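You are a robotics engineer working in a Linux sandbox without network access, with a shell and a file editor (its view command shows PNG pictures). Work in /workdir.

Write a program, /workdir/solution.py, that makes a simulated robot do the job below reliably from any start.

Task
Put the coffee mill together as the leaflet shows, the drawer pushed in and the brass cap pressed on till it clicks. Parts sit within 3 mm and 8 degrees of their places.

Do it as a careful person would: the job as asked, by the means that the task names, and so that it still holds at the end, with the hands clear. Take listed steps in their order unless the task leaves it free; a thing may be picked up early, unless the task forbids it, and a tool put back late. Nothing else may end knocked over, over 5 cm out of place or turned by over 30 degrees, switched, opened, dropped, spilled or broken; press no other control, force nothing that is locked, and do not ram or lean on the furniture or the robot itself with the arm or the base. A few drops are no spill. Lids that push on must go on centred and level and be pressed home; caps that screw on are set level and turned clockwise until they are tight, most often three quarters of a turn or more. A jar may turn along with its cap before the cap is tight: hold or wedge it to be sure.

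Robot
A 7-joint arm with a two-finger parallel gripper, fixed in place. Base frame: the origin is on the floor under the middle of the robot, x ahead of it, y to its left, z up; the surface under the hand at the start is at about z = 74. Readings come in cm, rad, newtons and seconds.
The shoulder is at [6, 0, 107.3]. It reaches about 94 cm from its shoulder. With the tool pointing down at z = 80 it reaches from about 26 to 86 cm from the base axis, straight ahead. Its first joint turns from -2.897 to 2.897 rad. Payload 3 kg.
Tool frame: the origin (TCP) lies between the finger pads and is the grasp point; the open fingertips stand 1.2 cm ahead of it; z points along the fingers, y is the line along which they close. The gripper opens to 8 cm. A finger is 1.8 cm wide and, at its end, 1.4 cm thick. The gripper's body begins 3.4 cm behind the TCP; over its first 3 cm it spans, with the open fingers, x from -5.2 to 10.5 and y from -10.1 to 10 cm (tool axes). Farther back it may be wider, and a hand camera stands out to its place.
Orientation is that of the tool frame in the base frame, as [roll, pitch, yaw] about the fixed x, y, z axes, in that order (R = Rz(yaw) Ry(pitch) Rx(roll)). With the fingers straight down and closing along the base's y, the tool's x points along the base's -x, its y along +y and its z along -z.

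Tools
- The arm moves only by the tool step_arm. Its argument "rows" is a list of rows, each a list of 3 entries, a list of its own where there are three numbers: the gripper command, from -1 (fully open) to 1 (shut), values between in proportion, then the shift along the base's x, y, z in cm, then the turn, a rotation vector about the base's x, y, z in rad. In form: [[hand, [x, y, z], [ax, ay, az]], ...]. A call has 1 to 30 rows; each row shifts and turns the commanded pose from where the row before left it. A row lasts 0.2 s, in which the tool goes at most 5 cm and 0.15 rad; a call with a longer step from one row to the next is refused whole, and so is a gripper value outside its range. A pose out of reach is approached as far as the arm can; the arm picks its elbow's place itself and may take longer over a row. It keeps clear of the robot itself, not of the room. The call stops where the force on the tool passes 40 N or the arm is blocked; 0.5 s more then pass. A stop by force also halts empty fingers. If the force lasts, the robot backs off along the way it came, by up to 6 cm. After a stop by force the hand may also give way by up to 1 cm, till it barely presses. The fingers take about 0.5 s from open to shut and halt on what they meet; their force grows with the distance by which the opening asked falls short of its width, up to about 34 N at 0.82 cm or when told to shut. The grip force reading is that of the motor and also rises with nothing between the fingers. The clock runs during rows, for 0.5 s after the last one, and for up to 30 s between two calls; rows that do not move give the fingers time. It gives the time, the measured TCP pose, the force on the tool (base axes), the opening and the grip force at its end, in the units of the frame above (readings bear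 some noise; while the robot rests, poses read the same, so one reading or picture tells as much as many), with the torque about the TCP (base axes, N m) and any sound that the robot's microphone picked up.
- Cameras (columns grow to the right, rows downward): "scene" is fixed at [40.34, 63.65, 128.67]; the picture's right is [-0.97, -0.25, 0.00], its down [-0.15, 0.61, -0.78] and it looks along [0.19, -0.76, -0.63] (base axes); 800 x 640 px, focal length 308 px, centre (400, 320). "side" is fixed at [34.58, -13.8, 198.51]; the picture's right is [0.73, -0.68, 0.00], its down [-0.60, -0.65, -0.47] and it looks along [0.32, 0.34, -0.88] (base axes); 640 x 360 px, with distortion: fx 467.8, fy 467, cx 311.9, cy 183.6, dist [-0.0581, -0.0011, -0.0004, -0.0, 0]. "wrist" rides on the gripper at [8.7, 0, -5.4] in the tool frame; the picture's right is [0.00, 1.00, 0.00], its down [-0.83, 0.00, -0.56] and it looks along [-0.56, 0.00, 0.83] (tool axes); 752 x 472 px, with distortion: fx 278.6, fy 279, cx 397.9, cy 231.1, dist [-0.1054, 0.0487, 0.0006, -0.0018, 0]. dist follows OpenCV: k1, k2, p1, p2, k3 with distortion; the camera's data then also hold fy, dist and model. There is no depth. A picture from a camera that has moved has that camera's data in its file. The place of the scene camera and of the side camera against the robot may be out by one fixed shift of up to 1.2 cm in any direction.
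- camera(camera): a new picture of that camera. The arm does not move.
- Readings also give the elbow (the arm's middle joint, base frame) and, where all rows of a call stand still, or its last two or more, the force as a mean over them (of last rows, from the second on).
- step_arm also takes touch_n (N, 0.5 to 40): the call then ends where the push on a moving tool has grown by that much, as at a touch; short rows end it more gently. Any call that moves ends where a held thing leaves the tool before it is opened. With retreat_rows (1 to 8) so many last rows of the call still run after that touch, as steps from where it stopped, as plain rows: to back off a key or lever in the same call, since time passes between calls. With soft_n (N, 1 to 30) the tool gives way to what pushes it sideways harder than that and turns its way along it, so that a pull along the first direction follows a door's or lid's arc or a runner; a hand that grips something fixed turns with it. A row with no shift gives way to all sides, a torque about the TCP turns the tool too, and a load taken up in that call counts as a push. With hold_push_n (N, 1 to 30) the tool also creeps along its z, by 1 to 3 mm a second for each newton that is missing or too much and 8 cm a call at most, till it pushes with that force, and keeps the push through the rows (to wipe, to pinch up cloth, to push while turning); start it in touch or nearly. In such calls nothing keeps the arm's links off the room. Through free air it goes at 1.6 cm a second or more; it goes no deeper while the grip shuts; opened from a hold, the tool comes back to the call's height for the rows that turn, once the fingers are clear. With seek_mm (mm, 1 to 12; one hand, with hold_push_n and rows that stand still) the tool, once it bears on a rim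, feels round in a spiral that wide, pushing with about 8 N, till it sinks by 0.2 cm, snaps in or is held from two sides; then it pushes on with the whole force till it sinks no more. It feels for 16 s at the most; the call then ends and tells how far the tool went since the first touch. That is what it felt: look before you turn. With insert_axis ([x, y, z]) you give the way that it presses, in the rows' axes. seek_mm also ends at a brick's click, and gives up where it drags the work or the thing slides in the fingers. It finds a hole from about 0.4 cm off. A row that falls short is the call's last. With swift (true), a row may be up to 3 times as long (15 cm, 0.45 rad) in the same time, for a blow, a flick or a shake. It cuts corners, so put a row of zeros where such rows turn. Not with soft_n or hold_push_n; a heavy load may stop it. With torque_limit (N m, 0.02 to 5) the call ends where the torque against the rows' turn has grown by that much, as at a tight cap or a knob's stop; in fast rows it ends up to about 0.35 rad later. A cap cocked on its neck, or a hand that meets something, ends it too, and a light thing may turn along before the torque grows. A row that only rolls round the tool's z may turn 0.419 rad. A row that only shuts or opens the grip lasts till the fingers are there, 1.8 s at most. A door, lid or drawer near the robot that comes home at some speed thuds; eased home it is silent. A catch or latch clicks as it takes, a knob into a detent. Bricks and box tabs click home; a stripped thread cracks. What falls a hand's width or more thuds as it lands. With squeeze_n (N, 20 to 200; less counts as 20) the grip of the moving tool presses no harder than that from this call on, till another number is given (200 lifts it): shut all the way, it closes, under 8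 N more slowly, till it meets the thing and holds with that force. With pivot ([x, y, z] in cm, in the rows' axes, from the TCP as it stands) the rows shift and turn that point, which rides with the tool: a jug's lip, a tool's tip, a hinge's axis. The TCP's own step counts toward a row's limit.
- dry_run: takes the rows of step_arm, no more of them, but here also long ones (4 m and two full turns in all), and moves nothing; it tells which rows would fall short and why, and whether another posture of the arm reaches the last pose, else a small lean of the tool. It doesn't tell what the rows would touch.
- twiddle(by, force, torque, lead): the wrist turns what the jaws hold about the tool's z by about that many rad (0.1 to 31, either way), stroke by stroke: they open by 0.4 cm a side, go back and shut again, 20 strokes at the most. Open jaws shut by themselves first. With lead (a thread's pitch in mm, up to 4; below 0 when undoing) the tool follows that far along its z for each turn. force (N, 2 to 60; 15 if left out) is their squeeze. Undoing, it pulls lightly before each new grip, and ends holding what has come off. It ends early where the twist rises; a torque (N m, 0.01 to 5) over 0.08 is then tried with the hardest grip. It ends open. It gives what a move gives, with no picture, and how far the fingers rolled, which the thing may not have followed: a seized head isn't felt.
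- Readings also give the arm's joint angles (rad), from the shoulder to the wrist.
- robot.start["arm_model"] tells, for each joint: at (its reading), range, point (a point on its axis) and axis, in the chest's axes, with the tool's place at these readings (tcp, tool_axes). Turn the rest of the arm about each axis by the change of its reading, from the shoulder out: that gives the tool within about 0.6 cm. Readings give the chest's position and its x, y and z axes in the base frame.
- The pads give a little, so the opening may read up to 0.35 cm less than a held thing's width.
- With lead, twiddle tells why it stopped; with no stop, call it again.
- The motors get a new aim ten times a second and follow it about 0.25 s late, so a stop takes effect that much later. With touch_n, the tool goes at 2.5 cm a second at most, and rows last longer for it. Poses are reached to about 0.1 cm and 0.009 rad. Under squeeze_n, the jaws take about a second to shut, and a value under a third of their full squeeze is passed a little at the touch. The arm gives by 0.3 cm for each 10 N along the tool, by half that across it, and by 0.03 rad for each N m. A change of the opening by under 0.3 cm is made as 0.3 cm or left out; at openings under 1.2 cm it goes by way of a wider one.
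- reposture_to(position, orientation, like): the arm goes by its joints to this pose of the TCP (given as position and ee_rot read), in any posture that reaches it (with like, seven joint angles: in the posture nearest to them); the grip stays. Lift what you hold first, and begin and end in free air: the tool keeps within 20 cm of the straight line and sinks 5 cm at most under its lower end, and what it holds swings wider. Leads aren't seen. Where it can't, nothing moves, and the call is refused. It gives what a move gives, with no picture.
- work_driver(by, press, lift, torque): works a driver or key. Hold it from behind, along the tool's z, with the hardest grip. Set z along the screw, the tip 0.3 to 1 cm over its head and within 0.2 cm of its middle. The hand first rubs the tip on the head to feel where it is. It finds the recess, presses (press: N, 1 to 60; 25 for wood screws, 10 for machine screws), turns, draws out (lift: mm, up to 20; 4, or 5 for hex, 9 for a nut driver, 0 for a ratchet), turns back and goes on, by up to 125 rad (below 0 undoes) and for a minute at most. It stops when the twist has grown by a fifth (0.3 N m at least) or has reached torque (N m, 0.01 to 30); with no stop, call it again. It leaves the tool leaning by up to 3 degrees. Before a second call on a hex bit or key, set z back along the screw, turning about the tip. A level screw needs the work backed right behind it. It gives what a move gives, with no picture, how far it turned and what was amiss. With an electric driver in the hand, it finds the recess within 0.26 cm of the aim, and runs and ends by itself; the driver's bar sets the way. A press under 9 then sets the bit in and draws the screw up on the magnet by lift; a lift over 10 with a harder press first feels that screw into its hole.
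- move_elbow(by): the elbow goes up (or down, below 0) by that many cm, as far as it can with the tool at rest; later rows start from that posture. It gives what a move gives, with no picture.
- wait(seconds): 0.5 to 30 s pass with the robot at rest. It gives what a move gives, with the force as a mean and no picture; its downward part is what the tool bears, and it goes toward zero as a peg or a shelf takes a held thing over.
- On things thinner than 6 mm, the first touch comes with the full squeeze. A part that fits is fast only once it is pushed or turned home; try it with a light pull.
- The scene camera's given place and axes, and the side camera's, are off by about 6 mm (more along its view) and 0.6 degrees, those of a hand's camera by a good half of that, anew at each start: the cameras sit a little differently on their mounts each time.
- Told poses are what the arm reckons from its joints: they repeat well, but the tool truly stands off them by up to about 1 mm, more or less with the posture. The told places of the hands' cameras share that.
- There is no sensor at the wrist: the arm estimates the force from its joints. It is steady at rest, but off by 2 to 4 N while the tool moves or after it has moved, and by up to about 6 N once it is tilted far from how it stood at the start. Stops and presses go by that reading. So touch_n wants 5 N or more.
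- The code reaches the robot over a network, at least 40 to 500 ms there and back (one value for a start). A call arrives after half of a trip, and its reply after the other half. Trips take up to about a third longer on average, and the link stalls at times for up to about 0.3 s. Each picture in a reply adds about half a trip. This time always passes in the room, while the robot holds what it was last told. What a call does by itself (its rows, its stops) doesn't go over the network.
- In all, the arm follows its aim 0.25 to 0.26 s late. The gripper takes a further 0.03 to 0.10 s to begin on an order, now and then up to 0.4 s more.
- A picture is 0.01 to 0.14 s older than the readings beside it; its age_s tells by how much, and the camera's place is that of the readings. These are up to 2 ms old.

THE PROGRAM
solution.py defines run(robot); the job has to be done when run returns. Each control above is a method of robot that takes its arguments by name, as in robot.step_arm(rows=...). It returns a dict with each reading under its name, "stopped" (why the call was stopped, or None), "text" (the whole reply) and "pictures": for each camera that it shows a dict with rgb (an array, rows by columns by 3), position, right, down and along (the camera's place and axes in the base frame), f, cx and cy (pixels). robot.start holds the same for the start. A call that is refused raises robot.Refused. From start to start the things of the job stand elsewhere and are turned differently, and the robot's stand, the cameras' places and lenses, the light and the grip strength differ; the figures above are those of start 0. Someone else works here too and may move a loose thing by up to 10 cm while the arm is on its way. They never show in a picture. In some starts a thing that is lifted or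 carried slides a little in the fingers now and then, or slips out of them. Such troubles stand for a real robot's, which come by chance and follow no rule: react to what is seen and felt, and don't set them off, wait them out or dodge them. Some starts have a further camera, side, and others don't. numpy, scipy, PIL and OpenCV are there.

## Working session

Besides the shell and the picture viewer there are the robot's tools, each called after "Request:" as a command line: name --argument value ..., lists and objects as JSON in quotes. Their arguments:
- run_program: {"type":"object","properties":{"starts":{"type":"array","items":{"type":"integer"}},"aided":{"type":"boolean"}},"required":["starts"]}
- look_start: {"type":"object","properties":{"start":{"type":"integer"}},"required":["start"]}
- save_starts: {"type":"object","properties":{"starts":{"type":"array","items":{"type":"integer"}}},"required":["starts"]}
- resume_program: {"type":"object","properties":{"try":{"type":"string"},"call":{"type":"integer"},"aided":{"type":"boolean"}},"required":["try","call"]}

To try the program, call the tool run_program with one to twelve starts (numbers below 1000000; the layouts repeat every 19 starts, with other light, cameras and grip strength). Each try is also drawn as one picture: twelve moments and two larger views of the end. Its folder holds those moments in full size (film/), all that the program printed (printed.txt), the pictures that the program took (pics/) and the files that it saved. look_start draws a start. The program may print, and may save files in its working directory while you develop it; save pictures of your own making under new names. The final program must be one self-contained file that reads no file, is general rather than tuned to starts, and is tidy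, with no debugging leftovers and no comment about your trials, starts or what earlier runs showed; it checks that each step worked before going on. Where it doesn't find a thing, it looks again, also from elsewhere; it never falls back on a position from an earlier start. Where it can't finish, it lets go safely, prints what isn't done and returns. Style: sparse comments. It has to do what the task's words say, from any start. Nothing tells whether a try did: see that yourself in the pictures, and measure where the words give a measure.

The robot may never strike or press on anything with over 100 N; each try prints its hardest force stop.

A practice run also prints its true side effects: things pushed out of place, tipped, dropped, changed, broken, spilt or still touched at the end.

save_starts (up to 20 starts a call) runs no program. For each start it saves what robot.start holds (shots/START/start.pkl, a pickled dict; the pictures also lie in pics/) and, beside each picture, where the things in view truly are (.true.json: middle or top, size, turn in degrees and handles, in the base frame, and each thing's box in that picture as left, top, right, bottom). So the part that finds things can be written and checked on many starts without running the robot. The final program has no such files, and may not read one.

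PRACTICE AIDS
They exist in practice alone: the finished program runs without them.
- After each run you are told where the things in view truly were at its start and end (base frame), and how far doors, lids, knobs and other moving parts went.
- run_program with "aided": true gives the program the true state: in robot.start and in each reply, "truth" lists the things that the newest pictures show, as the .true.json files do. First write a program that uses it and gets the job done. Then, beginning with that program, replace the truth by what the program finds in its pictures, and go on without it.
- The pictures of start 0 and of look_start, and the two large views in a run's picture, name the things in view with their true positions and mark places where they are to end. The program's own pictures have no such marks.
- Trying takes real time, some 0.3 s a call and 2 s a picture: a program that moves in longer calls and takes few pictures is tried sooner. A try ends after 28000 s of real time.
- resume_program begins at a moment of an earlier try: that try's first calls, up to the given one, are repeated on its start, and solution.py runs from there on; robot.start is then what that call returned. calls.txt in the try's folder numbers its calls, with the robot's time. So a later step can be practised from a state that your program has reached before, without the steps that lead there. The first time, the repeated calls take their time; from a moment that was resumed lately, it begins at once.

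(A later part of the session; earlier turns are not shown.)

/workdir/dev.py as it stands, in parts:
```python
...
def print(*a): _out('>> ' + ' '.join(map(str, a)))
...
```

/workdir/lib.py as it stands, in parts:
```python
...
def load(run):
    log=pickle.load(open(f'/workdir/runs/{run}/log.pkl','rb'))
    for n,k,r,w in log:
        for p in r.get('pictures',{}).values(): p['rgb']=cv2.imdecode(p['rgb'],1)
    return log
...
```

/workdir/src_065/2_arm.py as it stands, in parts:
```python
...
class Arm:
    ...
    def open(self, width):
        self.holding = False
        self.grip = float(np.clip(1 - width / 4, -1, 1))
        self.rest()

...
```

```bash
cd /workdir && cat src/4_plan.py
```

```text
# The parts, and ways to handle them

@dataclass(eq=False)
class Part:
    name: str
    shape: Shape
    seat: np.ndarray    # its place, in the mill's frame
    entry: float        # how far above its seat it first meets the mill
    floor: float        # the fingertips stay above this height on it
    waist: float        # the middle of the pads stays above this one
    steady: float       # let go at up to this tilt, it rights itself
    round: bool = True

    def __str__(self):
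        return self.name


@dataclass
class Grasp:
    approach: np.ndarray    # the tool's pose in the part's frame before the jaws close
    tool: np.ndarray        # the same after they have drawn the part into line
    opening: float
    width: float
    risk: float

    def at(self, pose):
        return pose @ self.approach


PARTS = drawer, ring, shaft, hopper, cover, collar, crank, cap = (
    Part("drawer", DRAWER, shift(-5.1, 0, 1), 0.0, 2.45, 2.0, 0.9, round=False),
    Part("ring burr", RING, shift(z=6.1), 1.5, 1.65, 1.3, 0.8),
    Part("burr shaft", SHAFT, shift(z=6.1), 2.6, 0.0, 7.87, 0.2),
    Part("hopper", HOPPER, shift(z=7.6), 1.1, 2.8, 2.0, 0.6),
    Part("cover", COVER, shift(z=11.6), 5.5, 1.12, 0.5, 1.2),
    Part("collar", COLLAR, shift(z=13.7), 3.4, 0.17, 0.6, 1.0),
    Part("crank", CRANK, shift(z=14.9) @ turn(z=-QUARTER), 2.2, 0.13, 0.5, 0.4, round=False),
    Part("cap", CAP, shift(z=16.15), 0.95, 0.2, 0.8, 0.6),
)
KNOB = 6.8
DRAWER_RUN = 5.1
DRAWER_LANE = np.array([((-27, -3, 3), (-5, 3, 30)), ((-17.5, -6, 0), (-5, 6, 30)), ((-19, -10.5, 6), (-3, 10.5, 30))])

HAND = np.array([
    ((-2.0, -10.3, -5.5), (2.0, 10.3, -3.35)),
    ((-2.6, -10.3, -8.0), (2.6, 10.3, -5.5)),
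    ((-3.2, -10.3, -13.0), (3.2, 10.3, -8.0)),
    ((-3.7, -9.0, -15.6), (3.7, 0.0, -11.0)),
    ((-5.25, -1.7, -8.4), (0.0, 1.7, -4.55)),
    ((0.0, -0.6, -10.2), (8.5, 0.6, -6.9)),
    ((7.3, -1.3, -8.4), (8.8, 1.3, -5.55)),
    ((8.8, -1.3, -8.4), (11.1, 1.3, -4.95)),
])
WRIST_RADIUS, FOREARM_RADIUS = 4.9, 6.5
CLEARANCE = 2.0
LEANS = np.radians([0, 8, -8, 16, -16, 23, -23, -30, 32, 42, 52])
YAWS = np.radians(np.arange(0, 360, 15))
EASY = 3.5


def hand_boxes(opening):
    half = opening / 2
    finger = np.array([((-0.9, half, -1.2), (0.9, half + 1.7, FINGERTIP)),
                       ((-1.2, half, -3.4), (1.2, half + 2.8, -1.2))])
    return np.r_[HAND, finger, np.sort(finger * [1, -1, 1], axis=1)]


def bounds(points):
    return np.array([[points.min(0), points.max(0)]])


def lowest(pose, boxes):
    return pose[2, 3] + (boxes * pose[2, :3]).min(1).sum(1).min()


def gap(boxes, points):
    if not len(points):
        return np.inf
    beyond = np.maximum(boxes[:, None, 0] - points, points - boxes[:, None, 1]).clip(0)
    return np.sqrt(np.square(beyond).sum(2).min())


def upright(pose):
    return tilt(pose) < 0.2


def alike(part, first, second, within):
    change, middle = inv(first) @ second, part.shape.middle
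    angle = tilt(change) if part.round else norm(rotvec(change))
    return norm(apply(change, middle) - middle) < within and angle < 0.14


def lean_of(tool):
    return tilt(tool @ pointing(0))


def lying(part, angle=0.0, pitch=0.0):
    """The part tipped by that angle, resting on the plane z = 0 with its middle over the origin."""
    tipped = turn(y=angle) if part.round else turn(y=pitch) @ turn(x=angle)
    x, y, _ = apply(tipped, part.shape.middle)
    return shift(-x, -y, -apply(tipped, part.shape.points)[:, 2].min()) @ tipped


def squared(part, pose):
    """The same pose, told the way that lying() does; a slight tilt is taken for none."""
    axis = -pose[:3, 2] if part in (ring, collar) and pose[2, 2] < 0 else pose[:3, 2]
    if axis[2] > (0.99 if part.round else 0.999):
        attitude = turn(z=heading(pose[:3, 0]))
    elif part.round:
        attitude = turn(z=heading(axis)) @ turn(y=np.arctan2(norm(axis[:2]), axis[2]))
    else:
        attitude = turn(*rotvec(pose))
    return shift(*apply(pose, part.shape.middle)) @ attitude @ shift(*-part.shape.middle)


def holds(part, pose, makeshift):
    """Where the part can be held: (x, floor, waist, whether it is round there, risk)."""
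    found = [(2.8 * (part is drawer), part.floor, part.waist, part.round, 0.0)]
    if makeshift and part is drawer:
        found.append((6.5, part.floor, part.waist, False, 0.0))
    if makeshift and part is crank:
        found.append((KNOB, 1.4, part.waist, True, 0.0))
    if part is shaft and not upright(pose):
        found += [(0.0, -1.0, waist, True, 0.5 * abs(waist - 6.4) - 0.7) for waist in (0.6, 3.5, 5.0, 6.4, 9.2, 10.2)]
    return found


def manners(part, makeshift):
    """How far ahead of the hold, how much higher and with what lean the hand may close."""
    found = [(0.0, 0.0, lean) for lean in LEANS]
    if makeshift and part is not shaft:
        found += itertools.product((0.45, -0.45), [0.0], LEANS)
    if makeshift and part in (drawer, collar, cap):
        higher = 0.43 if part is collar else 0.6
        found += itertools.product((0.0, 0.45, -0.45), [higher], np.radians(np.arange(-12, 17, 4)))
    return found


def closings(part, pose, is_round, makeshift):
    """The hand's yaws from which the jaws can line the part up: (yaw, the turn that takes, whether by its ends)."""
    limit = 0.2 if not makeshift else 1.1 if part is shaft else 0.55
    for yaw in heading(pose[:3, 2 if is_round and tilt(pose) > 0.01 else 0]) + YAWS:
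        across = (inv(pose) @ turn(z=yaw))[:3, 1]
        by_ends = part is not shaft and abs(across[2]) > 0.7
        lining_up = swing(across, unit(across * ([0, 0, 1] if by_ends else [is_round, 1, 0]) + [0, 1e-6, 0]))
        if norm(lining_up) < limit:
            yield yaw, lining_up, by_ends


def grasps(part, pose, makeshift):
    """Ways to take the part where it lies. The makeshift ones do for moving it about, not for fitting it."""
    bottom, top = bounds(apply(pose, part.shape.points))[0, :, 2]
    for along, floor, waist, is_round, risk in holds(part, pose, makeshift):
        for yaw, lining_up, by_ends in closings(part, pose, is_round, makeshift):
            for ahead, higher, lean in manners(part, makeshift):
                hand = pointing(yaw, lean)
                tips = apply(hand, [(-0.9, 0, FINGERTIP), (0.9, 0, FINGERTIP)])
                point = apply(pose, [along, 0, max(waist, floor + higher - (tips @ pose[:3, 2]).min())])
                point[2] = max(top - 0.9 if by_ends else point[2], bottom + 0.12 - tips[:, 2].min())
                approach = inv(pose) @ shift(*point + apply(turn(z=yaw), [ahead, 0, 0])) @ hand
                awkward = 2 * (abs(ahead) + higher + by_ends) + 4 * norm(lining_up)
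                grasp = closed(part, approach, lining_up, risk + awkward)
                if grasp:
                    yield grasp
                if grasp and makeshift and is_round and 1.5 < grasp.width < 6 and norm(lining_up) < 0.1:
                    for aside in np.array([1, -1]) * (3.4 - grasp.width / 2):
                        yield Grasp(grasp.approach @ shift(y=aside), grasp.tool, 8.0, grasp.width, grasp.risk + 2)


def closed(part, approach, lining_up, risk):
    """The grasp that comes of closing the jaws there, if the part fits the hand."""
    def between(tool, reach):
        x, y, z = apply(inv(tool), part.shape.cloud).T
        return y[(abs(x) < reach) & (z < FINGERTIP)]

    tool = shift(*approach[:3, 3]) @ turn(*lining_up) @ shift(*-approach[:3, 3]) @ approach
    if part.round and abs(tool[2, 1]) < 0.7:
        tool = turn(z=QUARTER - heading(tool[:, 1])) @ tool
        tool = turn(z=np.pi * (tool[0, 2] < -0.01)) @ tool
    local, gripped = apply(inv(tool), part.shape.cloud), between(tool, 0.9)
    if len(gripped) and gap(HAND[:1], local[local[:, 2] < -2]) > 0.1 and gap(HAND[1:], local[local[:, 2] < -4]) > 0.5:
        centring = shift(y=(gripped.min() + gripped.max()) / 2)
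        span = max(np.ptp(gripped), 2 * abs(between(approach @ centring, 1.0)).max(initial=0))
        if span < 7:
            return Grasp(approach @ centring, tool @ centring, min(8.0, span + 1.6), np.ptp(gripped), risk)


class Bench:
    """What stands where, as far as the pictures have shown, and how the hand gets at it."""

    def __init__(self, arm, mill, leaflet, places):
        self.arm, self.mill, self.leaflet = arm, mill, leaflet
        self.places = [place for place in apply(inv(mill), places) if -25 < place[0] < 3 and 17 < norm(place) < 40]
        self.poses = {}
        self.fitted = []
        self.balked = []    # tool poses on the way to which the hand met something

    def things(self, *without):
        return [(MILL, self.mill), (LEAFLET, self.leaflet)] + [
            (part.shape, pose) for part, pose in self.poses.items() if part not in without]

    def loose(self):
        return [part for part in self.poses if part not in self.fitted]

    def points(self, part):
        return apply(self.poses[part], part.shape.cloud)

    def cloud(self, *without):
        points = np.vstack([apply(pose, shape.cloud) for shape, pose in self.things(*without)])
        return points[np.unique((points / 0.5).round(), axis=0, return_index=True)[1]]

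    def overlaps(self, part, pose):
        """Whether the part would reach well into something; the mill's socket and shaft do not count."""
        shape = part.shape
        points = np.vstack([apply(place, other.cloud) for other, place in self.things(part)])
        points = points[norm(points - apply(pose, shape.middle), axis=1) < shape.radius]
        points = apply(inv(pose), points[norm((points - self.mill[:3, 3])[:, :2], axis=1) > 2.1])
        nearest = KDTree(shape.skin).query(points, 4)[1]
        depths = ((shape.skin[nearest] - points[:, None]) * shape.skin_normals[nearest]).sum(2).min(1)
        return (depths > 0.3).sum() > 2

    def room(self, tool, boxes, cloud):
        """How far boxes on the tool and the forearm are from the points, and the hand from the table."""
        local = apply(inv(tool), cloud)
        nearby = ((local > boxes.min((0, 1)) - 3) & (local < boxes.max((0, 1)) + 3)).all(1)
        gaps = [gap(boxes, local[nearby]), lowest(tool, HAND) - TABLE]
        elbow, wrist, _, _ = self.arm.posture(tool)
        bulge = 8 * unit(np.cross(tool[:3, 2], tool[:3, 3] - wrist))
        forearm = np.linspace([wrist - bulge, wrist, wrist + bulge], elbow, 8)[:5].reshape(-1, 3)
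        neck = apply(tool, np.linspace((0, 0, -13), (0, 0, -27), 8))
        for axis, radius in ((neck, WRIST_RADIUS), (forearm, FOREARM_RADIUS)):
            high = cloud[cloud[:, 2] > axis[:, 2].min() - radius - 3]
            gaps += [gap(np.stack([axis, axis], 1), high) - radius, axis[:, 2].min() - radius - TABLE]
        return min(gaps)

    def above_table(self, tool, opening):
        return min(lowest(tool, HAND) - 0.45, lowest(tool, hand_boxes(opening))) > self.mill[2, 3]

    def leeway(self, tool, opening, cloud):
        """The room beside the hand, leaving out what lies under the fingertips."""
        boxes = hand_boxes(opening)
        return self.room(tool, boxes, cloud[cloud[:, 2] > lowest(tool, boxes)])

    def cost(self, tool, opening, cloud):
        strain = max(self.arm.strain(tool), self.arm.strain(shift(z=8) @ tool))
        room = self.leeway(tool, opening, cloud) if strain < 1 else 0
        balks = sum(norm(tool - other) < 0.8 for other in self.balked)
        return 3 * strain**2 + 1.5 / min(room, 3) + lean_of(tool) + 3 * balks if room > 0.45 else np.inf

    def picks(self, part, cloud, makeshift):
        pose = self.poses[part]
        for grasp in grasps(part, pose, makeshift):
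            cost = grasp.risk + self.cost(grasp.at(pose), grasp.opening, cloud)
            if cost < np.inf:
                yield cost, grasp

    def easy(self, part, cloud):
        return any(cost < EASY for cost, _ in self.picks(part, cloud, False))

    def plan(self, part, picks, targets):
        """The easiest way to take the part to one of the targets: (grasp, target), or None."""
        cloud = self.cloud(part)
        least, best, known = np.inf, None, {}
        for first, grasp in sorted(picks, key=lambda pick: pick[0]) if targets else []:
            if first + 0.5 > least or not self.above_table(targets[0] @ grasp.tool, grasp.width + 1.4):
                continue
            here = grasp.at(self.poses[part])
            yaw, bearing = self.arm.split(here)[-1], self.arm.bearing(here[:3, 3])
            for target in targets:
                there = target @ grasp.tool
                total = first + 0.1 * abs(yaw - bearing) + 0.25 * abs(self.arm.split(there)[-1] - yaw)
                if total + 0.5 + lean_of(there) < least:
                    key = tuple(there.round(2).flat)
                    if key not in known:
                        known[key] = self.cost(there, grasp.width + 1.2, cloud)
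                    if total + known[key] < least:
                        least, best = total + known[key], (grasp, target)
        return best

    def seats(self, part):
        """The poses in which the part is let go at the mill."""
        if part is drawer:
            return [self.mill @ shift(-DRAWER_RUN) @ part.seat]
        return [self.mill @ part.seat @ turn(z=yaw) for yaw in (YAWS if part.round else [0])]

    def at_seat(self, part):
        return alike(part, self.mill @ part.seat, self.poses[part], 0.4)

    def skew(self):
        """How far the cap is off the mill's axis, and by what angle the crank is off its place."""
        return (self.poses[cap] - self.mill)[:2, 3], heading(inv(self.mill @ crank.seat) @ self.poses[crank][:, 0])

    def straight(self, allowance):
        off, angle = self.skew()
        return norm(off) < allowance and abs(angle) < 0.45 * allowance

    def short_of_seat(self, part):
        """Poses on the part's way into the mill."""
        out, run = (-self.mill[:3, 0], DRAWER_RUN + 3) if part is drawer else (UP, part.entry + 0.3)
        return [shift(*way * out) @ self.mill @ part.seat @ turn(z=yaw)
                for way in np.arange(0, run, 0.5) for yaw in (np.arange(-0.6, 0.7, 0.15) if part is crank else [0])]

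    def entered(self, part):
        return any(alike(part, pose, self.poses[part], 0.6) for pose in self.short_of_seat(part))

    def in_lane(self, points):
        return drawer not in self.fitted and gap(DRAWER_LANE, apply(inv(self.mill), points)) < 1.0

    def free_spots(self, part, near, angle=0.0):
        """Poses on the table near that pose, tipped by angle, with room around them."""
        cloud = self.cloud(part)
        footprint = bounds(apply(lying(part), np.r_[part.shape.points, part.shape.points + 20 * UP]))
        spots = []
        for place in self.places:
            pose = self.mill @ shift(*place) @ turn(*rotvec(part.seat))
            if not self.in_lane(apply(pose @ lying(part), part.shape.cloud)):
                room = gap(footprint, apply(inv(pose), cloud))
                way = norm((pose - near)[:2, 3]) + norm(place)
                spots += [(way - 6 * min(room, 7), pose)] * int(room > 2.5)
        spots.sort(key=lambda spot: spot[0])
        yaws = YAWS[::2] if part.round or angle else [0]
        return [pose @ turn(z=yaw) @ lying(part, angle) for _, pose in spots[:5] for yaw in yaws]

    def set_aside(self, part):
        """A plan that takes the part into the open and, if one grasp can, stands it upright."""
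        pose, cloud = self.poses[part], self.cloud(part)
        picks = list(self.picks(part, cloud, makeshift=not (upright(pose) and self.easy(part, cloud))))
        endings = [(angle, 0) for angle in np.linspace(0, part.steady, 4)]
        endings += [(part.steady, height) for height in (1, 2, 3) if part is cover]
        endings += [(QUARTER, 0), (1.9, 0), (tilt(pose), 0)]
        for angle, height in endings:
            if picks and angle <= tilt(pose) + 0.6 * (angle == QUARTER):
                spots = self.free_spots(part, pose, angle if part.round or pose[2, 1] > 0 else -angle)
                plan = self.plan(part, picks, [shift(z=height) @ spot for spot in spots])
                if plan:
                    return plan

    def resting_place(self, part, held):
        """Where to set down the part that the hand holds in that way."""
        cloud, now = self.cloud(), self.arm.pose
        tools = [shift(*spot[:2, 3]) @ level for spot in self.free_spots(part, now)
                 for level in [twist([0, 0, 0, *share * swing((now @ held)[:3, 2], UP)]) @ turn(*rotvec(now))
                               for share in (1, 0.5, 0)]]
        tools = [shift(z=self.mill[2, 3] - apply(tool @ held, part.shape.points)[:, 2].min()) @ tool for tool in tools]
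        opening = self.arm.opening + 1.2
        return min(tools, key=lambda tool: self.cost(tool, opening, cloud) + 5 * tilt(tool @ held)) @ held

    def blockers(self, part):
        """Loose parts that keep the hand from this one."""
        def away(other):
            return gap(bounds(self.points(part)), self.points(other))

        near = sorted((other for other in self.loose() if other is not part and away(other) < 13), key=away)
        for count in range(1, len(near) + 1):
            if any(self.picks(part, self.cloud(part, *near[:count]), True)):
                return near[:count][::-1]
        return []

    def next_move(self, part):
        """What to take next so as to get the part fitted: (part, grasp, target, whether that fits it)."""
        built = np.vstack([self.cloud(*PARTS)] + [apply(self.mill @ each.seat, each.shape.cloud) for each in PARTS])
        hindering = [other for other in self.loose()
                     if other is not part and (self.in_lane(self.points(other)) or not self.easy(other, built))]
        for wanted in hindering + [part]:
            if wanted is part and upright(self.poses[part]):
                plan = self.plan(part, self.picks(part, self.cloud(part), False), self.seats(part))
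                if plan:
                    return part, *plan, True
            plan = self.set_aside(wanted)
            if plan:
                return wanted, *plan, False
            for blocker in self.blockers(wanted):
                plan = self.set_aside(blocker)
                if plan:
                    return blocker, *plan, False
        raise Failed(f"the hand cannot get at the {part}")

    def lifted(self, tool, boxes, cloud):
        while self.room(tool, boxes, cloud) < CLEARANCE or lowest(tool, boxes) < TABLE + CLEARANCE:
            tool = shift(z=1.0) @ tool
        return tool

    def route(self, goal, boxes, level):
        """Tool poses that lead up, across at level or as much higher as is needed, and down toward the goal."""
        start, cloud = self.arm.pose, self.cloud()
        level = max(level, min(start[2, 3], goal[2, 3]))
        way = [shift(z=level - tool[2, 3]) @ tool for tool in [start] + self.arm.path(start, goal, step=2.5)]
        lifts = maximum_filter([self.lifted(tool, boxes, cloud)[2, 3] - level for tool in way], 3)
        lifts = np.minimum(np.maximum.accumulate(lifts), np.maximum.accumulate(lifts[::-1])[::-1])
        return [shift(z=lift) @ tool for lift, tool in zip(lifts, way)] + [self.lifted(goal, boxes, cloud)]

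    def go(self, goal, load=None):
        """Takes the tool to the goal, the last bit by touch; load is the points of what it holds, in its frame."""
        arm = self.arm
        boxes, level = hand_boxes(arm.opening), TABLE + 15
        if load is not None:
            boxes, level = np.r_[boxes, bounds(load)], TABLE
        route = self.route(goal, boxes, level)
        arrived = arm.travel(*route)
        if arm.twisted and (load is None or not arrived):
            bearing = arm.bearing(self.mill[:3, 3])
            if arm.travel(*self.route(arm.station(bearing), boxes, level)):
                arm.reposture(bearing)
            arrived = arm.travel(*self.route(goal, boxes, level))
        if not arrived:
            raise Failed("the arm was stopped on its way")
        return route[-1] is goal or arm.move(goal, step=0.5, touch_n=10)

    def viewpoint(self, point, height, yaw):
        """A free pose within reach from which the hand's camera sees the point."""
        tool = shift(*point[:2], TABLE + height) @ pointing(self.arm.bearing(point) + yaw)
        return self.lifted(self.arm.within_reach(tool), hand_boxes(8), self.cloud())
```

```bash
cd /workdir && cat src/5_scout.py src/6_job.py
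```

```text
# Finding things

SEARCH_ORDER = cover, drawer, hopper, ring, crank, collar, cap, shaft
SURE, LIKELY, DOUBTFUL = 0.3, 0.2, 0.1
RESTS = {shaft: (0, 94.7), cover: (0, 180), cap: (0, 90, 180)}
WIGGLES = corners(np.arange(-0.5, 0.6, 0.25), np.arange(-0.5, 0.6, 0.25), (-0.5, -0.25, 0, 0.3))
# Where a part may land on the mill: x, z, half depth and half width of its sill, socket, top and cover.
LEDGES = (-7.5, 1.0, 1, 6), (0, 6.8, 1, 1), (0, 7.58, 5, 5), (0, 12.4, 2.5, 2.5)
SWEEP = (-18, 22), (4, 24), (-14, 0), (4, -24), (-18, -22)


def attitudes(part):
    """Ways in which a part may stand, lie or lean."""
    if part.round:
        return [turn(z=yaw) @ lying(part, angle) for angle in np.linspace(0, np.pi, 13)
                for yaw in np.linspace(0, 2 * np.pi, int(1 + 24 * np.sin(angle)), endpoint=False)]
    tips = [(roll, 0) for roll in YAWS[::2]] + [(0, 0.13), (0, -0.13), (0.2, 0), (-0.2, 0)]
    tips += itertools.product((0, QUARTER, -QUARTER), (-0.8, -0.4, 0.4, 0.8))
    return [turn(z=yaw) @ lying(part, *tip) for tip in tips for yaw in YAWS]


def recognise_mill(view):
    guesses = [shift(*place) @ turn(z=yaw) for _, place in mill_candidates(view)[:1] for yaw in np.arange(0, 6.28, 0.1)]
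    guesses.sort(key=lambda pose: -agreement(MILL, pose, [view], within=2.5))
    fitted = [fit(MILL, pose, [view], (1, 1, 0.3, 0, 0, 0.1), reach=0.6)[0] for pose in guesses[:6]]
    return best_of((agreement(MILL, pose, [view]), pose) for pose in fitted)


class Scout:
    """Takes the pictures that make the bench's map and keep it true."""

    def __init__(self, arm):
        self.arm, self.mount = arm, np.eye(4)
        self.to_tool = inv(camera_pose(arm.robot.start["pictures"]["wrist"])) @ arm.pose
        mill, views = self.measure_mill()
        self.area = apply(mill, grid(np.arange(-40, 30, 0.5), np.arange(-54, 54, 0.5)))
        self.bare = apply(mill, grid(np.arange(-28, 15, 1.5), np.arange(-44, 44, 1.5)).reshape(-1, 3))
        for view in views:
            view.balance(self.bare, [(MILL, mill)])
        leaflet = find_leaflet(mill, views)
        x, y, _ = np.moveaxis(apply(inv(leaflet), self.area), -1, 0)
        self.top = table_top(self.area, views, [(MILL, mill), (LEAFLET, leaflet)]) & ((x < 1) | (abs(y) > 24))
        self.bench = Bench(arm, mill, leaflet, self.area[2::6, ::6][self.top[2::6, ::6]])
        doubts = {}
        for part in SEARCH_ORDER:
            score, pose = self.on_table(part, views)
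            if score > SURE:
                self.bench.poses[part] = pose
            else:
                doubts[part] = pose if score > DOUBTFUL else mill
        for part, guess in doubts.items():
            self.find(part, apply(guess, part.shape.middle))

    def picture(self):
        picture = self.arm.robot.camera(camera="wrist")["pictures"]["wrist"]
        return View(picture, self.mount, camera_pose(picture) @ self.to_tool, self.arm.opening)

    def look(self):
        view = self.picture()
        view.balance(self.bare, self.bench.things())
        return view

    def look_from(self, point, height, yaw):
        self.bench.go(self.bench.viewpoint(point, height, yaw))
        self.arm.open(8)
        return self.look()

    def find_mill(self):
        arm = self.arm
        hints = [arm.bearing(place) for _, place in mill_candidates(View(arm.robot.start["pictures"]["scene"]))]
        for bearing in hints[:1] + [0, 0.9, -0.9, 1.8, -1.8]:
            arm.face(bearing)
            for _, place in mill_candidates(self.picture())[:2]:
                arm.travel(arm.within_reach(shift(*place + 30 * UP) @ pointing(arm.bearing(place))))
                view = self.picture()
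                score, mill = recognise_mill(view)
                if score > 0.55:
                    return shift(z=TABLE - mill[2, 3]) @ mill, view
        raise Failed("the mill's body was not found")

    def measure_mill(self):
        for _ in range(3):
            self.mount = np.eye(4)
            mill, first = self.find_mill()
            views = [first] + self.survey(mill)
            score, mill = self.calibrate(mill, views)
            if score > 0.6:
                return mill, views
        raise Failed("the views of the mill do not agree")

    def survey(self, mill):
        """Views from all round the mill."""
        arm, views = self.arm, []
        over = shift(*mill[:3, 3]) @ turn(z=arm.bearing(mill[:3, 3]))
        round_it = (-1.4, 4, 26), (-1.4, -2, 16), (0, -2, 15), (1.5, -2, 16), (1.5, 4, 26), (2.95, 0, 22)
        stands = [over @ turn(z=yaw) @ shift(ahead, 0, height) @ pointing(0) for yaw, ahead, height in round_it]
        stands += [arm.within_reach(mill @ shift(-12, side, 26) @ pointing(0)) for side in (24, -24)]
        for stand in stands:
            arm.travel(stand)
            views.append(self.picture())
        return views

    def remount(self, views, mount):
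        self.mount = mount
        for view in views:
            view.pose = view.told @ mount

    def calibrate(self, mill, views):
        """Fits the mill's pose and the camera's mounting together; the mill is given as the first view shows it."""
        guesses, fits = [], []
        for offset in corners(np.arange(-2, 2.1, 0.4), np.arange(-2, 2.1, 0.4), [0]):
            self.remount(views, self.to_tool @ shift(*offset) @ inv(self.to_tool))
            pose = views[0].pose @ inv(views[0].told) @ mill
            guesses.append((agreement(MILL, pose, views, within=4), (pose, self.mount)))
        for pose, mount in leading(guesses, 4):
            self.remount(views, mount)
            for reach in (0.7, 0.7, 0.2):
                pose, correction = fit(MILL, pose, views, (1, 1, 0.03, 0, 0, 0.1) + MOUNTING, reach=reach)
                self.remount(views, self.mount @ correction)
            fits.append((agreement(MILL, pose, views), (pose, self.mount)))
        score, (mill, mount) = best_of(fits)
        self.remount(views, mount)
        return score, mill

    def rating(self, part, pose, views):
        """Colour counts for less than edges, and for little on the mill, since metal mirrors the wood."""
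        sight = part.shape, pose, views, self.bench.things(part)
        colour = colouring(*sight)
        if apply(pose, part.shape.points)[:, 2].min() > TABLE + 0.7 and norm((pose - self.bench.mill)[:2, 3]) < 14:
            colour = min(0.6, 6 * colour)
        return np.sqrt(0.6 * colour) * agreement(*sight)

    def likeliest(self, part, guesses, views, spread):
        """Fits the part from each guess and gives the best that is possible: (rating, pose)."""
        others = self.bench.things(part)
        fits = [fit(part.shape, guess, views, spread, others, reach)[0] for guess in guesses for reach in (0.8, 0.3)]
        return best_of((self.rating(part, pose, views) * exposure(part.shape, pose, views, others), squared(part, pose))
                       for pose in fits if not self.bench.overlaps(part, pose))

    def sifted(self, part, guesses, offsets, views, count):
        """Of the better guesses, those whose edges show best, each shifted by one of the offsets."""
        bench = self.bench
        possible = [guess for guess in leading(guesses, 15 * count, 0.25)
                    if not bench.overlaps(part, shift(z=0.5) @ guess)]
        return leading((by_edges(part.shape, guess, offsets, views, bench.things(part)) for guess in possible), count)

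    def on_table(self, part, views, degrees=0):
        on_end = part.round and degrees % 180 == 0
        poses = [turn(z=yaw) @ lying(part, np.radians(degrees)) for yaw in ([0] if on_end else YAWS)]
        guesses = list(by_colour(part.shape, poses, self.area, self.top, views, self.bench.things(part)))
        chosen = leading(guesses, 8 + len(poses) // 4) + self.sifted(part, guesses, WIGGLES * [1, 1, 0], views, 3)
        return self.likeliest(part, chosen, views, ON_TABLE)

    def fallen(self, part, views):
        bench, poses = self.bench, attitudes(part)
        guesses = by_colour(part.shape, poses, self.area, self.top, views, bench.things(part))
        chosen = self.sifted(part, guesses, WIGGLES, views, 12)
        for x, z, depth, width in LEDGES:
            middle = shift(*apply(bench.mill, [x, 0, z]))
            ledge = corners(np.arange(-depth, depth + 0.1, CELL), np.arange(-width, width + 0.1, CELL), [0])
            offsets = ledge @ bench.mill[:3, :3].T
            guesses = (by_edges(part.shape, middle @ pose, offsets, views, []) for pose in poses)
            chosen += self.sifted(part, guesses, WIGGLES, views, 3)
        return self.likeliest(part, chosen, views, ANYHOW)

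    def on_mill(self, part, views, starts):
        spread = (0.2, 0.2, 0.1) + ((0, 0, 0) if part.round else (0.02, 0.02, 0.1))
        pose = best_fit(part.shape, starts, views, spread, self.bench.things(part))[1]
        return self.rating(part, pose, views), pose

    def anywhere(self, part, views):
        """The part's likeliest pose, be it standing, fallen or on the mill: (rating, pose)."""
        bench = self.bench
        usual = [self.on_table(part, views, degrees) for degrees in RESTS.get(part, [0])]
        odd = [self.fallen(part, views)]
        if part is PARTS[len(bench.fitted)]:
            usual.append(self.on_mill(part, views, [bench.mill @ part.seat]))
            odd.append(self.on_mill(part, views, bench.short_of_seat(part)))
        return best_of(usual + [(0.85 * score, pose) for score, pose in odd])

    def find(self, part, near):
        """Looks for a part round a place, then all over the table, and makes sure of it from close by."""
        bench = self.bench
        around = [(near, 20, yaw) for yaw in (-0.9, 0.3, 1.5)]
        all_over = [(apply(bench.mill, [x, y, 0]), 26, 0) for x, y in SWEEP]
        behind_mill = [(apply(bench.mill, [9, 0, 0]), 22, yaw) for yaw in (-1.4, 1.5)]
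        bench.poses.setdefault(part, bench.mill @ part.seat)
        found = [(0.0, bench.poses[part])]
        for stands, enough in ((around, SURE), (all_over + behind_mill, LIKELY)):
            score, pose = self.anywhere(part, [self.look_from(*stand) for stand in stands])
            if score > DOUBTFUL:
                bench.poses[part] = pose
                middle = apply(pose, part.shape.middle)
                views = [self.look_from(middle, middle[2] - TABLE + 12, yaw) for yaw in (2.2, 0.5, -1.2)]
                found += [(0.75 * score, pose), self.anywhere(part, views)]
            score, bench.poses[part] = best_of(found)
            if score > enough:
                return True
        del bench.poses[part]
        return False

    def locate(self, part, views, rise=0.0):
        """Refines a loose part's pose: (agreement, pose)."""
        pose = self.bench.poses[part]
        spread = (0.4, 0.4, rise, 0, 0, 0 if part.round and upright(pose) else 0.1)
        return best_fit(part.shape, [pose], views, spread, self.bench.things(part))

    def check_loose(self, view, wanted):
        """Finds again what is not where the view should show it; True if the map was right."""
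        bench, before = self.bench, dict(self.bench.poses)
        shown = [part for part in bench.loose() if part is wanted or (
            norm(before[part][:3, 3] - view.eye) < 32
            and view.sees(bench.points(part)[::5], bench.things(part)).mean() > 0.8)]
        located = {part: self.locate(part, [view]) for part in shown}
        for part, (score, pose) in located.items():
            if score > 0.55:
                bench.poses[part] = pose
            elif not self.find(part, apply(before[part], part.shape.middle)):
                return False
        return all(alike(part, before[part], bench.poses[part], 0.8) for part in shown)

    def locate_mill(self, view, held=()):
        """The told poses shift a little with the posture, so the mill is measured anew in each."""
        bench = self.bench
        mill = fit(MILL, bench.mill, [view], (0.1, 0.1, 0.05, 0, 0, 0.002), bench.things()[2:] + list(held), 0.2)[0]
        drift, bench.mill = mill @ inv(bench.mill), mill
        for part in bench.fitted:
            bench.poses[part] = drift @ bench.poses[part]
        return drift

    def locate_shaft(self, views, held=()):
        """The shaft has some play; a single view tells it only across the line of sight."""
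        bench = self.bench
        if shaft in bench.fitted:
            pose = bench.poses[shaft]
            sight = shift(*pose[:3, 3]) @ turn(z=heading(pose[:3, 3] - views[0].eye))
            spread = (0.1 * (len(views) > 1), 0.1, 0, 0, 0, 0)
            starts = [pose, bench.mill @ shaft.seat][:len(views)]
            bench.poses[shaft] = best_fit(SHAFT, starts, views, spread, bench.things(shaft) + list(held), sight)[1]

    def examine_mill(self, point):
        """Two views at right angles of a point on the mill."""
        yaw = self.arm.split(self.arm.pose)[-1] - self.arm.bearing(self.arm.pose[:3, 3])
        first = self.look_from(point, 20, yaw)
        self.locate_mill(first)
        second = self.look_from(point, 20, yaw + (QUARTER if yaw < 0.3 else -QUARTER))
        first.pose = self.locate_mill(second) @ first.pose
        return [first, second]

    def inspect(self, part):
        """Enters in the map where a part that was left on the mill really is."""
        bench = self.bench
        bench.poses[part] = seat = bench.mill @ part.seat
        views = self.examine_mill(seat[:3, 3])
        score, bench.poses[part] = self.on_mill(part, views, [bench.mill @ part.seat])
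        if score < SURE:
            self.find(part, seat[:3, 3])
        elif part is cap:
            drooping = [bench.mill @ crank.seat @ turn(z=yaw) @ turn(y=0.08) for yaw in np.linspace(-0.3, 0.3, 7)]
            bench.poses[crank] = self.on_mill(crank, views, drooping)[1]
        else:
            self.locate_shaft(views)


# The job

ATTEMPTS = 12
TOUCH = 6.0
SLACK = 0.35
NUDGES = [(0, 0)] + [(radius * np.cos(angle), radius * np.sin(angle))
                     for radius, count in ((0.09, 4), (0.18, 8)) for angle in np.arange(count) * 2 * np.pi / count]


class Job:
    def __init__(self, arm):
        self.arm = arm
        self.scout = Scout(arm)
        self.bench = self.scout.bench
        self.in_hand, self.held = None, np.eye(4)    # the part last taken, and its pose in the tool's frame

    def assemble(self):
        bench = self.bench
        for part in PARTS:
            try:
                self.install(part)
            except Failed as trouble:
                print(f"Looking again, because {trouble}.")
                self.withdraw()
                self.scout.find(part, bench.poses.get(part, bench.mill)[:3, 3])
                self.install(part)
            bench.fitted.append(part)
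            print(f"The {part} is in place.")

    def install(self, part):
        bench = self.bench
        for allowance in np.linspace(0.08, 0.3, ATTEMPTS):
            if part not in bench.poses and not self.scout.find(part, bench.mill[:3, 3]):
                raise Failed(f"the {part} was not found")
            if bench.at_seat(part):
                if part is cap and not self.arm.clicked:
                    self.press_cap()
                elif part is cap and not bench.straight(allowance):
                    self.straighten_shaft()
                else:
                    return
            elif part is drawer and bench.entered(drawer):
                self.push_drawer()
            else:
                self.handle(*bench.next_move(part))
        raise Failed(f"the {part} did not go home")

    def handle(self, part, grasp, target, fits):
        try:
            if not self.pick(part, grasp):
                return
            if not fits:
                self.put_down(part, target)
            elif part is drawer:
                self.enter_drawer()
            else:
                self.stack(part, inv(self.bench.mill) @ target)
        except Dropped:
            print(f"The {part} slipped out of the fingers.")
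            self.arm.open(0)
            self.scout.find(part, self.arm.pose[:3, 3])

    def pick(self, part, grasp):
        arm, bench, scout = self.arm, self.bench, self.scout
        above = shift(z=8) @ grasp.at(bench.poses[part])
        bench.go(above)
        arm.open(grasp.opening)
        view = scout.look()
        if not scout.check_loose(view, part):
            return False
        if norm(arm.pose - above) > 1:
            bench.go(above)
            arm.open(grasp.opening)
        tool = grasp.at(bench.poses[part])
        if arm.move(tool, step=0.5, touch_n=8):
            pose = scout.locate(part, [view, scout.picture()], 0.1)[1]
            if alike(part, pose, bench.poses[part], 0.5) and arm.settle(grasp.at(pose)):
                arm.holding = arm.shut(grasp.width)
        else:
            bench.balked.append(tool)
        if not arm.holding:
            arm.open(grasp.opening)
            arm.move(shift(z=8) @ arm.pose, step=1.5)
            scout.find(part, tool[:3, 3])
            return False
        self.in_hand, self.held = part, inv(arm.pose) @ grasp.at(pose) @ inv(grasp.tool)
        self.held[1, 3] -= (self.held @ grasp.tool)[1, 3]
        del bench.poses[part]
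        arm.clicked = False
        return True

    def follow(self, part):
        """Takes a view to see whether the part has slid in the fingers."""
        view = self.scout.look()
        pose = track(part.shape, view.tool @ self.held, view, self.bench.things())
        if not self.bench.overlaps(part, pose):
            self.held = inv(view.tool) @ pose
        return view

    def carry(self, part, pose):
        if not self.arm.move(shift(z=1.5) @ self.arm.pose, step=0.5, touch_n=15):
            raise Failed(f"the {part} is caught")
        self.bench.go(pose @ inv(self.held), apply(self.held, part.shape.points))

    def aim(self, part):
        self.arm.rest()
        view = self.follow(part)
        held = [(part.shape, view.tool @ self.held)]
        self.scout.locate_mill(view, held)
        self.scout.locate_shaft([view], held)

    def left(self, target, way=-UP):
        return (target - self.arm.pose @ self.held)[:3, 3] @ way

    def release(self, part, away=4 * UP):
        self.bench.poses[part] = self.arm.pose @ self.held
        self.arm.open(self.arm.opening + 1.4)
        self.arm.move(shift(*away) @ self.arm.pose, step=1.0)

    def cramped(self, tool):
        return self.bench.leeway(tool, self.arm.opening, self.bench.cloud()) < 0.1

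    def put_down(self, part, target):
        """Sets the part on the table, making up for a slide only where the hand has room to."""
        arm, bench = self.arm, self.bench
        self.carry(part, shift(z=1.5) @ target)
        tool = target @ inv(self.held)
        self.follow(part)
        if not self.cramped(target @ inv(self.held)):
            tool = target @ inv(self.held)
        spare = np.clip(lowest(tool, hand_boxes(arm.opening)) - TABLE - 0.2, 0.3, 1.2)
        if arm.move(shift(z=1.2) @ tool, step=0.5, spin=0.03, touch_n=10):
            arm.move(shift(z=-spare) @ tool, step=0.12, touch_n=TOUCH)
        across = arm.pose[:3, 1]
        self.release(part, 4 * (UP - across[2] * across))
        in_doubt = tilt(target) > 0.05 or not alike(part, target, bench.poses[part], 1.0)
        bench.poses[part] = target
        if in_doubt:
            self.scout.find(part, apply(target, part.shape.middle))

    def put_back(self, part):
        self.put_down(part, self.bench.resting_place(part, self.held))

    def insert(self, part, target, way, run, slack):
        """Slides the part along way to within slack of the target, trying to the sides where it catches."""
        arm = self.arm
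        across = np.array([np.cross(arm.pose[:3, 1], way), arm.pose[:3, 1]])
        for nudge in NUDGES:
            aim = shift(*nudge @ across) @ target @ inv(self.held)
            if self.cramped(shift(*-0.25 * way) @ aim) or not arm.settle(shift(*-run * way) @ aim):
                break
            arm.move(shift(*0.25 * way) @ aim, step=0.12, touch_n=TOUCH)
            self.follow(part)
            if self.left(target, way) < slack:
                return True
            run = self.left(target, way) + 0.25
        return False

    def enter_drawer(self):
        arm, bench = self.arm, self.bench
        before = shift(-11.2, 0, 1.0) @ drawer.seat
        self.carry(drawer, bench.mill @ before)
        self.aim(drawer)
        inward, target = bench.mill[:3, 0], bench.mill @ shift(-DRAWER_RUN, 0, 0.2) @ drawer.seat
        if not self.insert(drawer, target, inward, 9.3 - DRAWER_RUN, 0.6):
            arm.move(shift(*self.left(bench.mill @ before, inward) * inward) @ arm.pose, step=0.5)
            return self.put_back(drawer)
        arm.move(shift(z=-0.2) @ arm.pose, step=0.1, touch_n=TOUCH)
        self.release(drawer, 5 * UP - inward)

    def push_drawer(self):
        arm, bench = self.arm, self.bench
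        home = bench.mill @ shift(-8.55, 0, 3.2) @ pointing(0, -0.25)
        inward = bench.mill[:3, 0]
        out = (bench.mill @ drawer.seat - bench.poses[drawer])[:3, 3] @ inward
        arm.open(0.4)
        if bench.go(shift(*-(out + 1.5) * inward) @ home):
            for force in (10, 20, 30):
                if (home - arm.pose)[:3, 3] @ inward > 0.2:
                    arm.move(shift(*0.6 * inward) @ home, step=0.25, touch_n=force)
            arm.move(shift(*-inward) @ arm.pose, step=0.5)
        self.scout.inspect(drawer)

    def on_shaft(self, pose):
        return shift(*(self.bench.poses[shaft] - pose)[:2, 3]) @ pose

    def stack(self, part, seat):
        """Lowers the part onto the mill; seat is its pose there, in the mill's frame."""
        arm, bench, scout = self.arm, self.bench, self.scout
        self.carry(part, shift(z=part.entry + 1.2) @ bench.mill @ seat)
        self.aim(part)
        target = self.on_shaft(bench.mill @ seat) if part in (crank, cap) else bench.mill @ seat
        slack = part.entry - 0.6 if part in (shaft, crank) else SLACK
        home = self.insert(part, target, -UP, part.entry + 0.3, slack)
        if home and part is crank:
            self.engage_crank(target)
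            home = self.left(target) < SLACK
        if home:
            self.release(part)
            scout.inspect(part)
        else:
            arm.move(shift(z=part.entry + 1.2 - self.left(target)) @ arm.pose, step=0.4)
            self.put_back(part)
            scout.locate_shaft(scout.examine_mill(bench.mill[:3, 3]))

    def turn_crank(self, target, angle):
        """Turns the crank about the target's axis to that angle from it, under a light push."""
        now = inv(target) @ self.arm.pose @ self.held
        sweep = np.linspace(heading(now[:, 0]), angle, 6)[1:]
        self.arm.move(*(target @ shift(z=now[2, 3]) @ turn(z=each) @ inv(self.held) for each in sweep),
                      spin=0.05, hold_push_n=5, insert_axis=[0, 0, -1])

    def engage_crank(self, target):
        for angle in (0.6, -0.6, 0.6, -0.6):
            if self.left(target) > SLACK:
                self.turn_crank(target, angle)
        # Going past the mark and back leaves the shaft's flats centred in the hub.
        for angle in (-0.4, 0.2, 0):
            self.turn_crank(self.bench.mill @ crank.seat, angle)

    def press_cap(self):
        arm, bench = self.arm, self.bench
        press = shift(*apply(bench.poses[cap], [0, 0, 1.82 + FINGERTIP])) @ pointing(arm.split(arm.pose)[-1])
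        bench.go(shift(z=1.5) @ press)
        arm.open(0)
        arm.settle(shift(z=0.4) @ press)
        for force in (14, 22, 32):
            if not arm.clicked:
                arm.move(shift(z=-2) @ press, step=0.1, touch_n=force)
        arm.move(shift(z=2) @ press, step=1.0)
        arm.open(8)
        self.scout.inspect(cap)

    def straighten_shaft(self):
        """The crank tips the shaft within its play. It is drawn back by the cap, past the middle to allow for that."""
        arm, bench = self.arm, self.bench
        grip = shift(*apply(bench.poses[cap], [0, 0, 0.4 + FINGERTIP])) @ pointing(arm.split(arm.pose)[-1])
        off, angle = bench.skew()
        bench.go(shift(z=2) @ grip)
        arm.open(3.4)
        if arm.settle(grip) and arm.shut(1.8):
            arm.move(shift(*0.1 * bench.mill[:2, 1] - off) @ grip @ turn(z=angle), step=0.1, spin=0.03, touch_n=TOUCH)
        arm.open(3.4)
        arm.move(shift(z=2) @ arm.pose, step=1.0)
        self.scout.inspect(cap)

    def withdraw(self):
        """Sets down what the hand still holds and takes the hand clear."""
        arm = self.arm
        with suppress(Failed, Dropped):
            if arm.holding:
                self.put_back(self.in_hand)
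        with suppress(Dropped):
            if arm.holding:
                arm.move(shift(z=TABLE + FINGERTIP - arm.pose[2, 3]) @ arm.pose, step=0.3, touch_n=TOUCH)
        arm.open(arm.opening + 1.4)
        arm.move(shift(z=max(0, TABLE + 32 - arm.pose[2, 3])) @ arm.pose, step=2.0)


def run(robot):
    job = None
    try:
        job = Job(Arm(robot))
        job.assemble()
        print("The coffee mill is put together.")
    except Exception as trouble:
        undone = PARTS[len(job.bench.fitted):] if job else PARTS
        print(f"Stopped, because {trouble}. Not fitted: {', '.join(map(str, undone))}.")
    if job:
        job.withdraw()
```

```bash
cd /workdir && cat tw.py calls.py mk.sh; ls; ls runs 2>/dev/null | tail -30
```

```text
def run(robot):
    class W:
        Refused = robot.Refused; start = robot.start
        def __getattr__(s, n):
            def f(**k):
                r = getattr(robot, n)(**k)
                print(n, r["clock"], r["position"], r["joint angles"], r["elbow"], r["stopped"], "OOR" * ("out of reach" in r["text"]))
                return r
            return f
    arm = Arm(W())
    mill = shift(61.5, -9, TABLE)
    bench = Bench(arm, mill, shift(84, -20, TABLE) @ turn(z=-0.14), np.zeros((1, 3)))
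    bench.poses[shaft] = mill @ shaft.seat
    goal = arm.pose
    print(bench.go(goal))
from lib import *
log=load(sys.argv[1]);a,b=(int(sys.argv[2]),int(sys.argv[3])) if len(sys.argv)>2 else (0,9999)
i=0
for n,k,r,w in log[1:]:
    if n!='note': i+=1
    if not a<=i<=b: continue
    if 'position' in r: print(i,n,len(k.get('rows',[])),{x:y for x,y in k.items() if x!='rows'},r['position'],r['contact_force'],r['opening'],*( [r['joint angles'],r['elbow']] if 'J' in sys.argv else []),[l[:150] for l in r["text"].split("\n") if not l.startswith(("clock","position","ee_rot","contact_f","wrist_t","opening","grasp_f","joint a","elbow:","chest","joints allow","stops so"))],w.replace('_rows<','')[:40])
    elif n=='note': print('   note',k[0])
    else: print(i,n,w[:40])
cd /workdir; cat src/*.py "$@" dev.py > solution.py; python -c "import solution"
base.py
calls.py
dev.py
ed.py
exp1.py
exp2.py
exp3.py
exp4.py
inj.py
lib.py
m1.py
m2.py
m3.py
m4.py
meas.py
mill.pkl
mk.sh
mkfind.py
mkfol.py
mki.sh
mkst.py
mlab.py
mont.py
off.py
pics
probe.py
probe2.py
proto.py
proto2.py
protolib.py
pv.py
refine.py
refmill.py
runs
shots
solution.py
solution_033.py
solution_041.py
solution_048.py
solution_058.py
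solution_065.py
src
src_018
src_021
src_024
src_026
src_028
src_029
src_030
src_033
src_041
src_048
src_058
src_065
start0
stops.py
summ.py
t1.py
t10.py
t11.py
t12.py
t13.py
t14.py
t15.py
t16.py
t17.py
t18.py
t19.py
t2.py
t20.py
t21.py
t22.py
t23.py
t24.py
t25.py
t26.py
t27.py
t28.py
t29.py
t3.py
t30.py
t31.py
t4.py
t5.py
t6.py
t7.py
t8.py
t9.py
tcal.py
tcol.py
tdet.py
tdet2.py
tfall.py
tfind.py
tfind2.py
tfol.py
tfol10.py
tfol2.py
tfol3.py
tfol4.py
tfol5.py
tfol6.py
tfol7.py
tfol8.py
tfol9.py
tleaf.py
tplan.py
tr.sh
ttip.py
tw.py
v
vcrop.py
vfind.py
059_start4017
059_start4018
060_start4012
060_start4016
061_start4012
062_start4016
063_start4009
064_start4009
065_start5000
065_start5001
065_start5002
065_start5003
065_start5004
065_start5005
065_start5006
065_start5007
065_start5008
066_start5009
066_start5010
066_start5011
066_start5012
066_start5013
066_start5014
066_start5015
066_start5016
066_start5017
066_start5018
067_start5016
068_start5016
069_start5010
```

```bash
cd /workdir && ls runs/066_start5016 runs/067_start5016 runs/069_start5010; cat runs/067_start5016/printed.txt runs/068_start5016/printed.txt runs/069_start5010/printed.txt | cut -c1-400; sed -n 150,200p runs/066_start5016/calls.txt; cat runs/066_start5016/printed.txt
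```

```text
runs/066_start5016:
calls.txt
film
film.png
pics
printed.txt
solution.py

runs/067_start5016:
calls.txt
film
film.png
printed.txt
solution.py

runs/069_start5010:
calls.txt
film
film.png
printed.txt
solution.py
['clock: 343.8', 'position: [83.41, 26.71, 78.99]', 'ee_rot: [-2.267, -0.475, -0.159]', 'contact_force: [-1.6, -1.0, 0.2]', 'opening: 7.48', 'joint angles: [0.281, 1.107, -0.009, 1.213, 1.545, 0.614, 2.084]', 'elbow: [36.73, 8.8, 114.1]', 'out of reach, approached as far as the arm can: row 1 (row 1: joint 7 at its end (1 is at the shoulder); short by 1.0 cm and 0.122 rad)', "joints allow a turn a
['clock: 336.6', 'position: [83.71, 26.82, 78.78]', 'ee_rot: [-2.292, -0.499, -0.114]', 'contact_force: [5.0, -1.4, 10.7]', 'opening: 7.48', 'joint angles: [0.312, 1.126, -0.065, 1.182, 1.55, 0.648, 2.077]', 'elbow: [36.73, 9.4, 113.4]', "joints allow a turn about the tool's z of: [0.0, -5.585]"]
['clock: 628.2', 'position: [49.22, -39.85, 88.81]', 'ee_rot: [-2.787, 0.349, -2.335]', 'contact_force: [-0.1, -1.3, -1.4]', 'opening: 3.06', 'joint angles: [-1.216, 0.681, 0.386, 1.637, -2.864, -0.572, 1.237]', 'elbow: [17.9, -23.21, 126.99]', 'out of reach, approached as far as the arm can: row 12 (row 12: joint 5, 6 at its end (1 is at the shoulder); short by 0.2 cm and 0.07 rad)', "joints allo
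150 296.0 s step_arm
151 297.5 s step_arm
152 297.7 s camera
153 300.3 s step_arm
154 302.8 s step_arm
155 303.9 s step_arm
156 304.1 s camera
157 308.7 s step_arm
158 312.3 s step_arm
159 315.8 s step_arm
160 317.1 s step_arm
161 317.3 s camera
162 321.7 s step_arm
163 321.9 s camera
164 323.1 s step_arm
165 329.8 s step_arm
166 336.6 s step_arm
167 339.7 s step_arm
168 340.9 s step_arm
169 341.8 s step_arm
170 342.8 s step_arm
171 343.8 s step_arm
172 345.1 s step_arm
173 346.0 s step_arm
174 347.0 s step_arm
175 347.9 s step_arm
176 349.1 s step_arm
177 350.0 s step_arm
The drawer is in place.
The ring burr is in place.
The burr shaft is in place.
Looking again, because the arm was stopped on its way.
Stopped, because the arm was stopped on its way. Not fitted: hopper, cover, collar, crank, cap.
```

```bash
cd /workdir && sed -n 315,380p runs/066_start5010/calls.txt; cat runs/066_start5010/printed.txt; python - <<'E'
import pickle
s=pickle.load(open('shots/0/start.pkl','rb'))
for k,v in s['arm_model'].items(): print(k,v)
print([k for k in s])
E
```

```text
315 558.5 s camera
316 561.2 s step_arm
317 563.4 s step_arm
318 564.4 s step_arm
319 564.4 s camera
320 567.0 s step_arm
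321 569.2 s step_arm
322 570.6 s move_elbow
323 571.6 s step_arm
324 571.7 s camera
325 587.2 s step_arm
326 589.8 s step_arm
327 592.2 s step_arm
328 593.4 s step_arm
329 593.5 s camera
330 597.4 s step_arm
331 597.5 s camera
332 598.4 s step_arm
333 599.2 s step_arm
334 600.0 s step_arm
335 602.4 s step_arm
336 603.6 s step_arm
337 606.8 s step_arm
338 608.0 s move_elbow
339 610.6 s step_arm
340 612.2 s move_elbow
341 613.6 s step_arm
342 613.7 s camera
343 615.0 s step_arm
344 618.4 s step_arm
345 619.6 s step_arm
346 621.0 s step_arm
347 624.1 s step_arm
348 625.0 s move_elbow
349 628.2 s step_arm
350 629.1 s move_elbow
351 629.9 s step_arm
352 630.8 s move_elbow
353 632.2 s step_arm
354 633.1 s move_elbow
355 634.1 s step_arm
356 635.3 s step_arm
357 636.2 s step_arm
358 637.5 s step_arm
359 638.4 s move_elbow
360 639.2 s step_arm
361 640.4 s step_arm
362 641.2 s step_arm
The cover slipped out of the fingers.
The drawer is in place.
The ring burr is in place.
The burr shaft is in place.
The hopper is in place.
The cover is in place.
The collar is in place.
The crank is in place.
The cap slipped out of the fingers.
Looking again, because the arm was stopped on its way.
Stopped, because the arm was stopped on its way. Not fitted: cap.
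at [0.95627, -0.06562, 0.0082, 2.15932, 0.00052, 1.04842, 0.96429]
range [[-2.86234, 2.86234], [-1.72788, 1.72788], [-2.86234, 2.86234], [0.10472, 3.03687], [-2.86234, 2.86234], [-0.57596, 3.12414], [-3.64774, 2.07694]]
point [[6.0, 0.0, 0.0], [6.0, 0.0, 0.0], [4.8, -1.69, 31.53], [9.5, 5.07, 32.07], [30.81, 35.79, 20.04], [30.81, 35.79, 20.04], [35.82, 43.02, 9.34]]
axis [[0.0, 0.0, 1.0], [-0.8171, 0.5765, 0.0], [-0.0378, -0.0536, 0.9978], [-0.8218, 0.5698, -0.0005], [0.4939, 0.7118, -0.4994], [-0.8216, 0.5701, 0.0], [-0.0003, -0.0005, -1.0]]
slides [False, False, False, False, False, False, False]
tcp [35.82, 43.01, -0.66]
tool_axes [[-1.0, 0.0002, 0.0003], [0.0002, 1.0, -0.0005], [-0.0003, -0.0005, -1.0]]
['stopped', 'text', 'clock', 'position', 'ee_rot', 'contact_force', 'wrist_torque', 'opening', 'grasp_force', 'joint angles', 'elbow', 'chest position', 'chest axes', 'pictures', 'arm_model']
```

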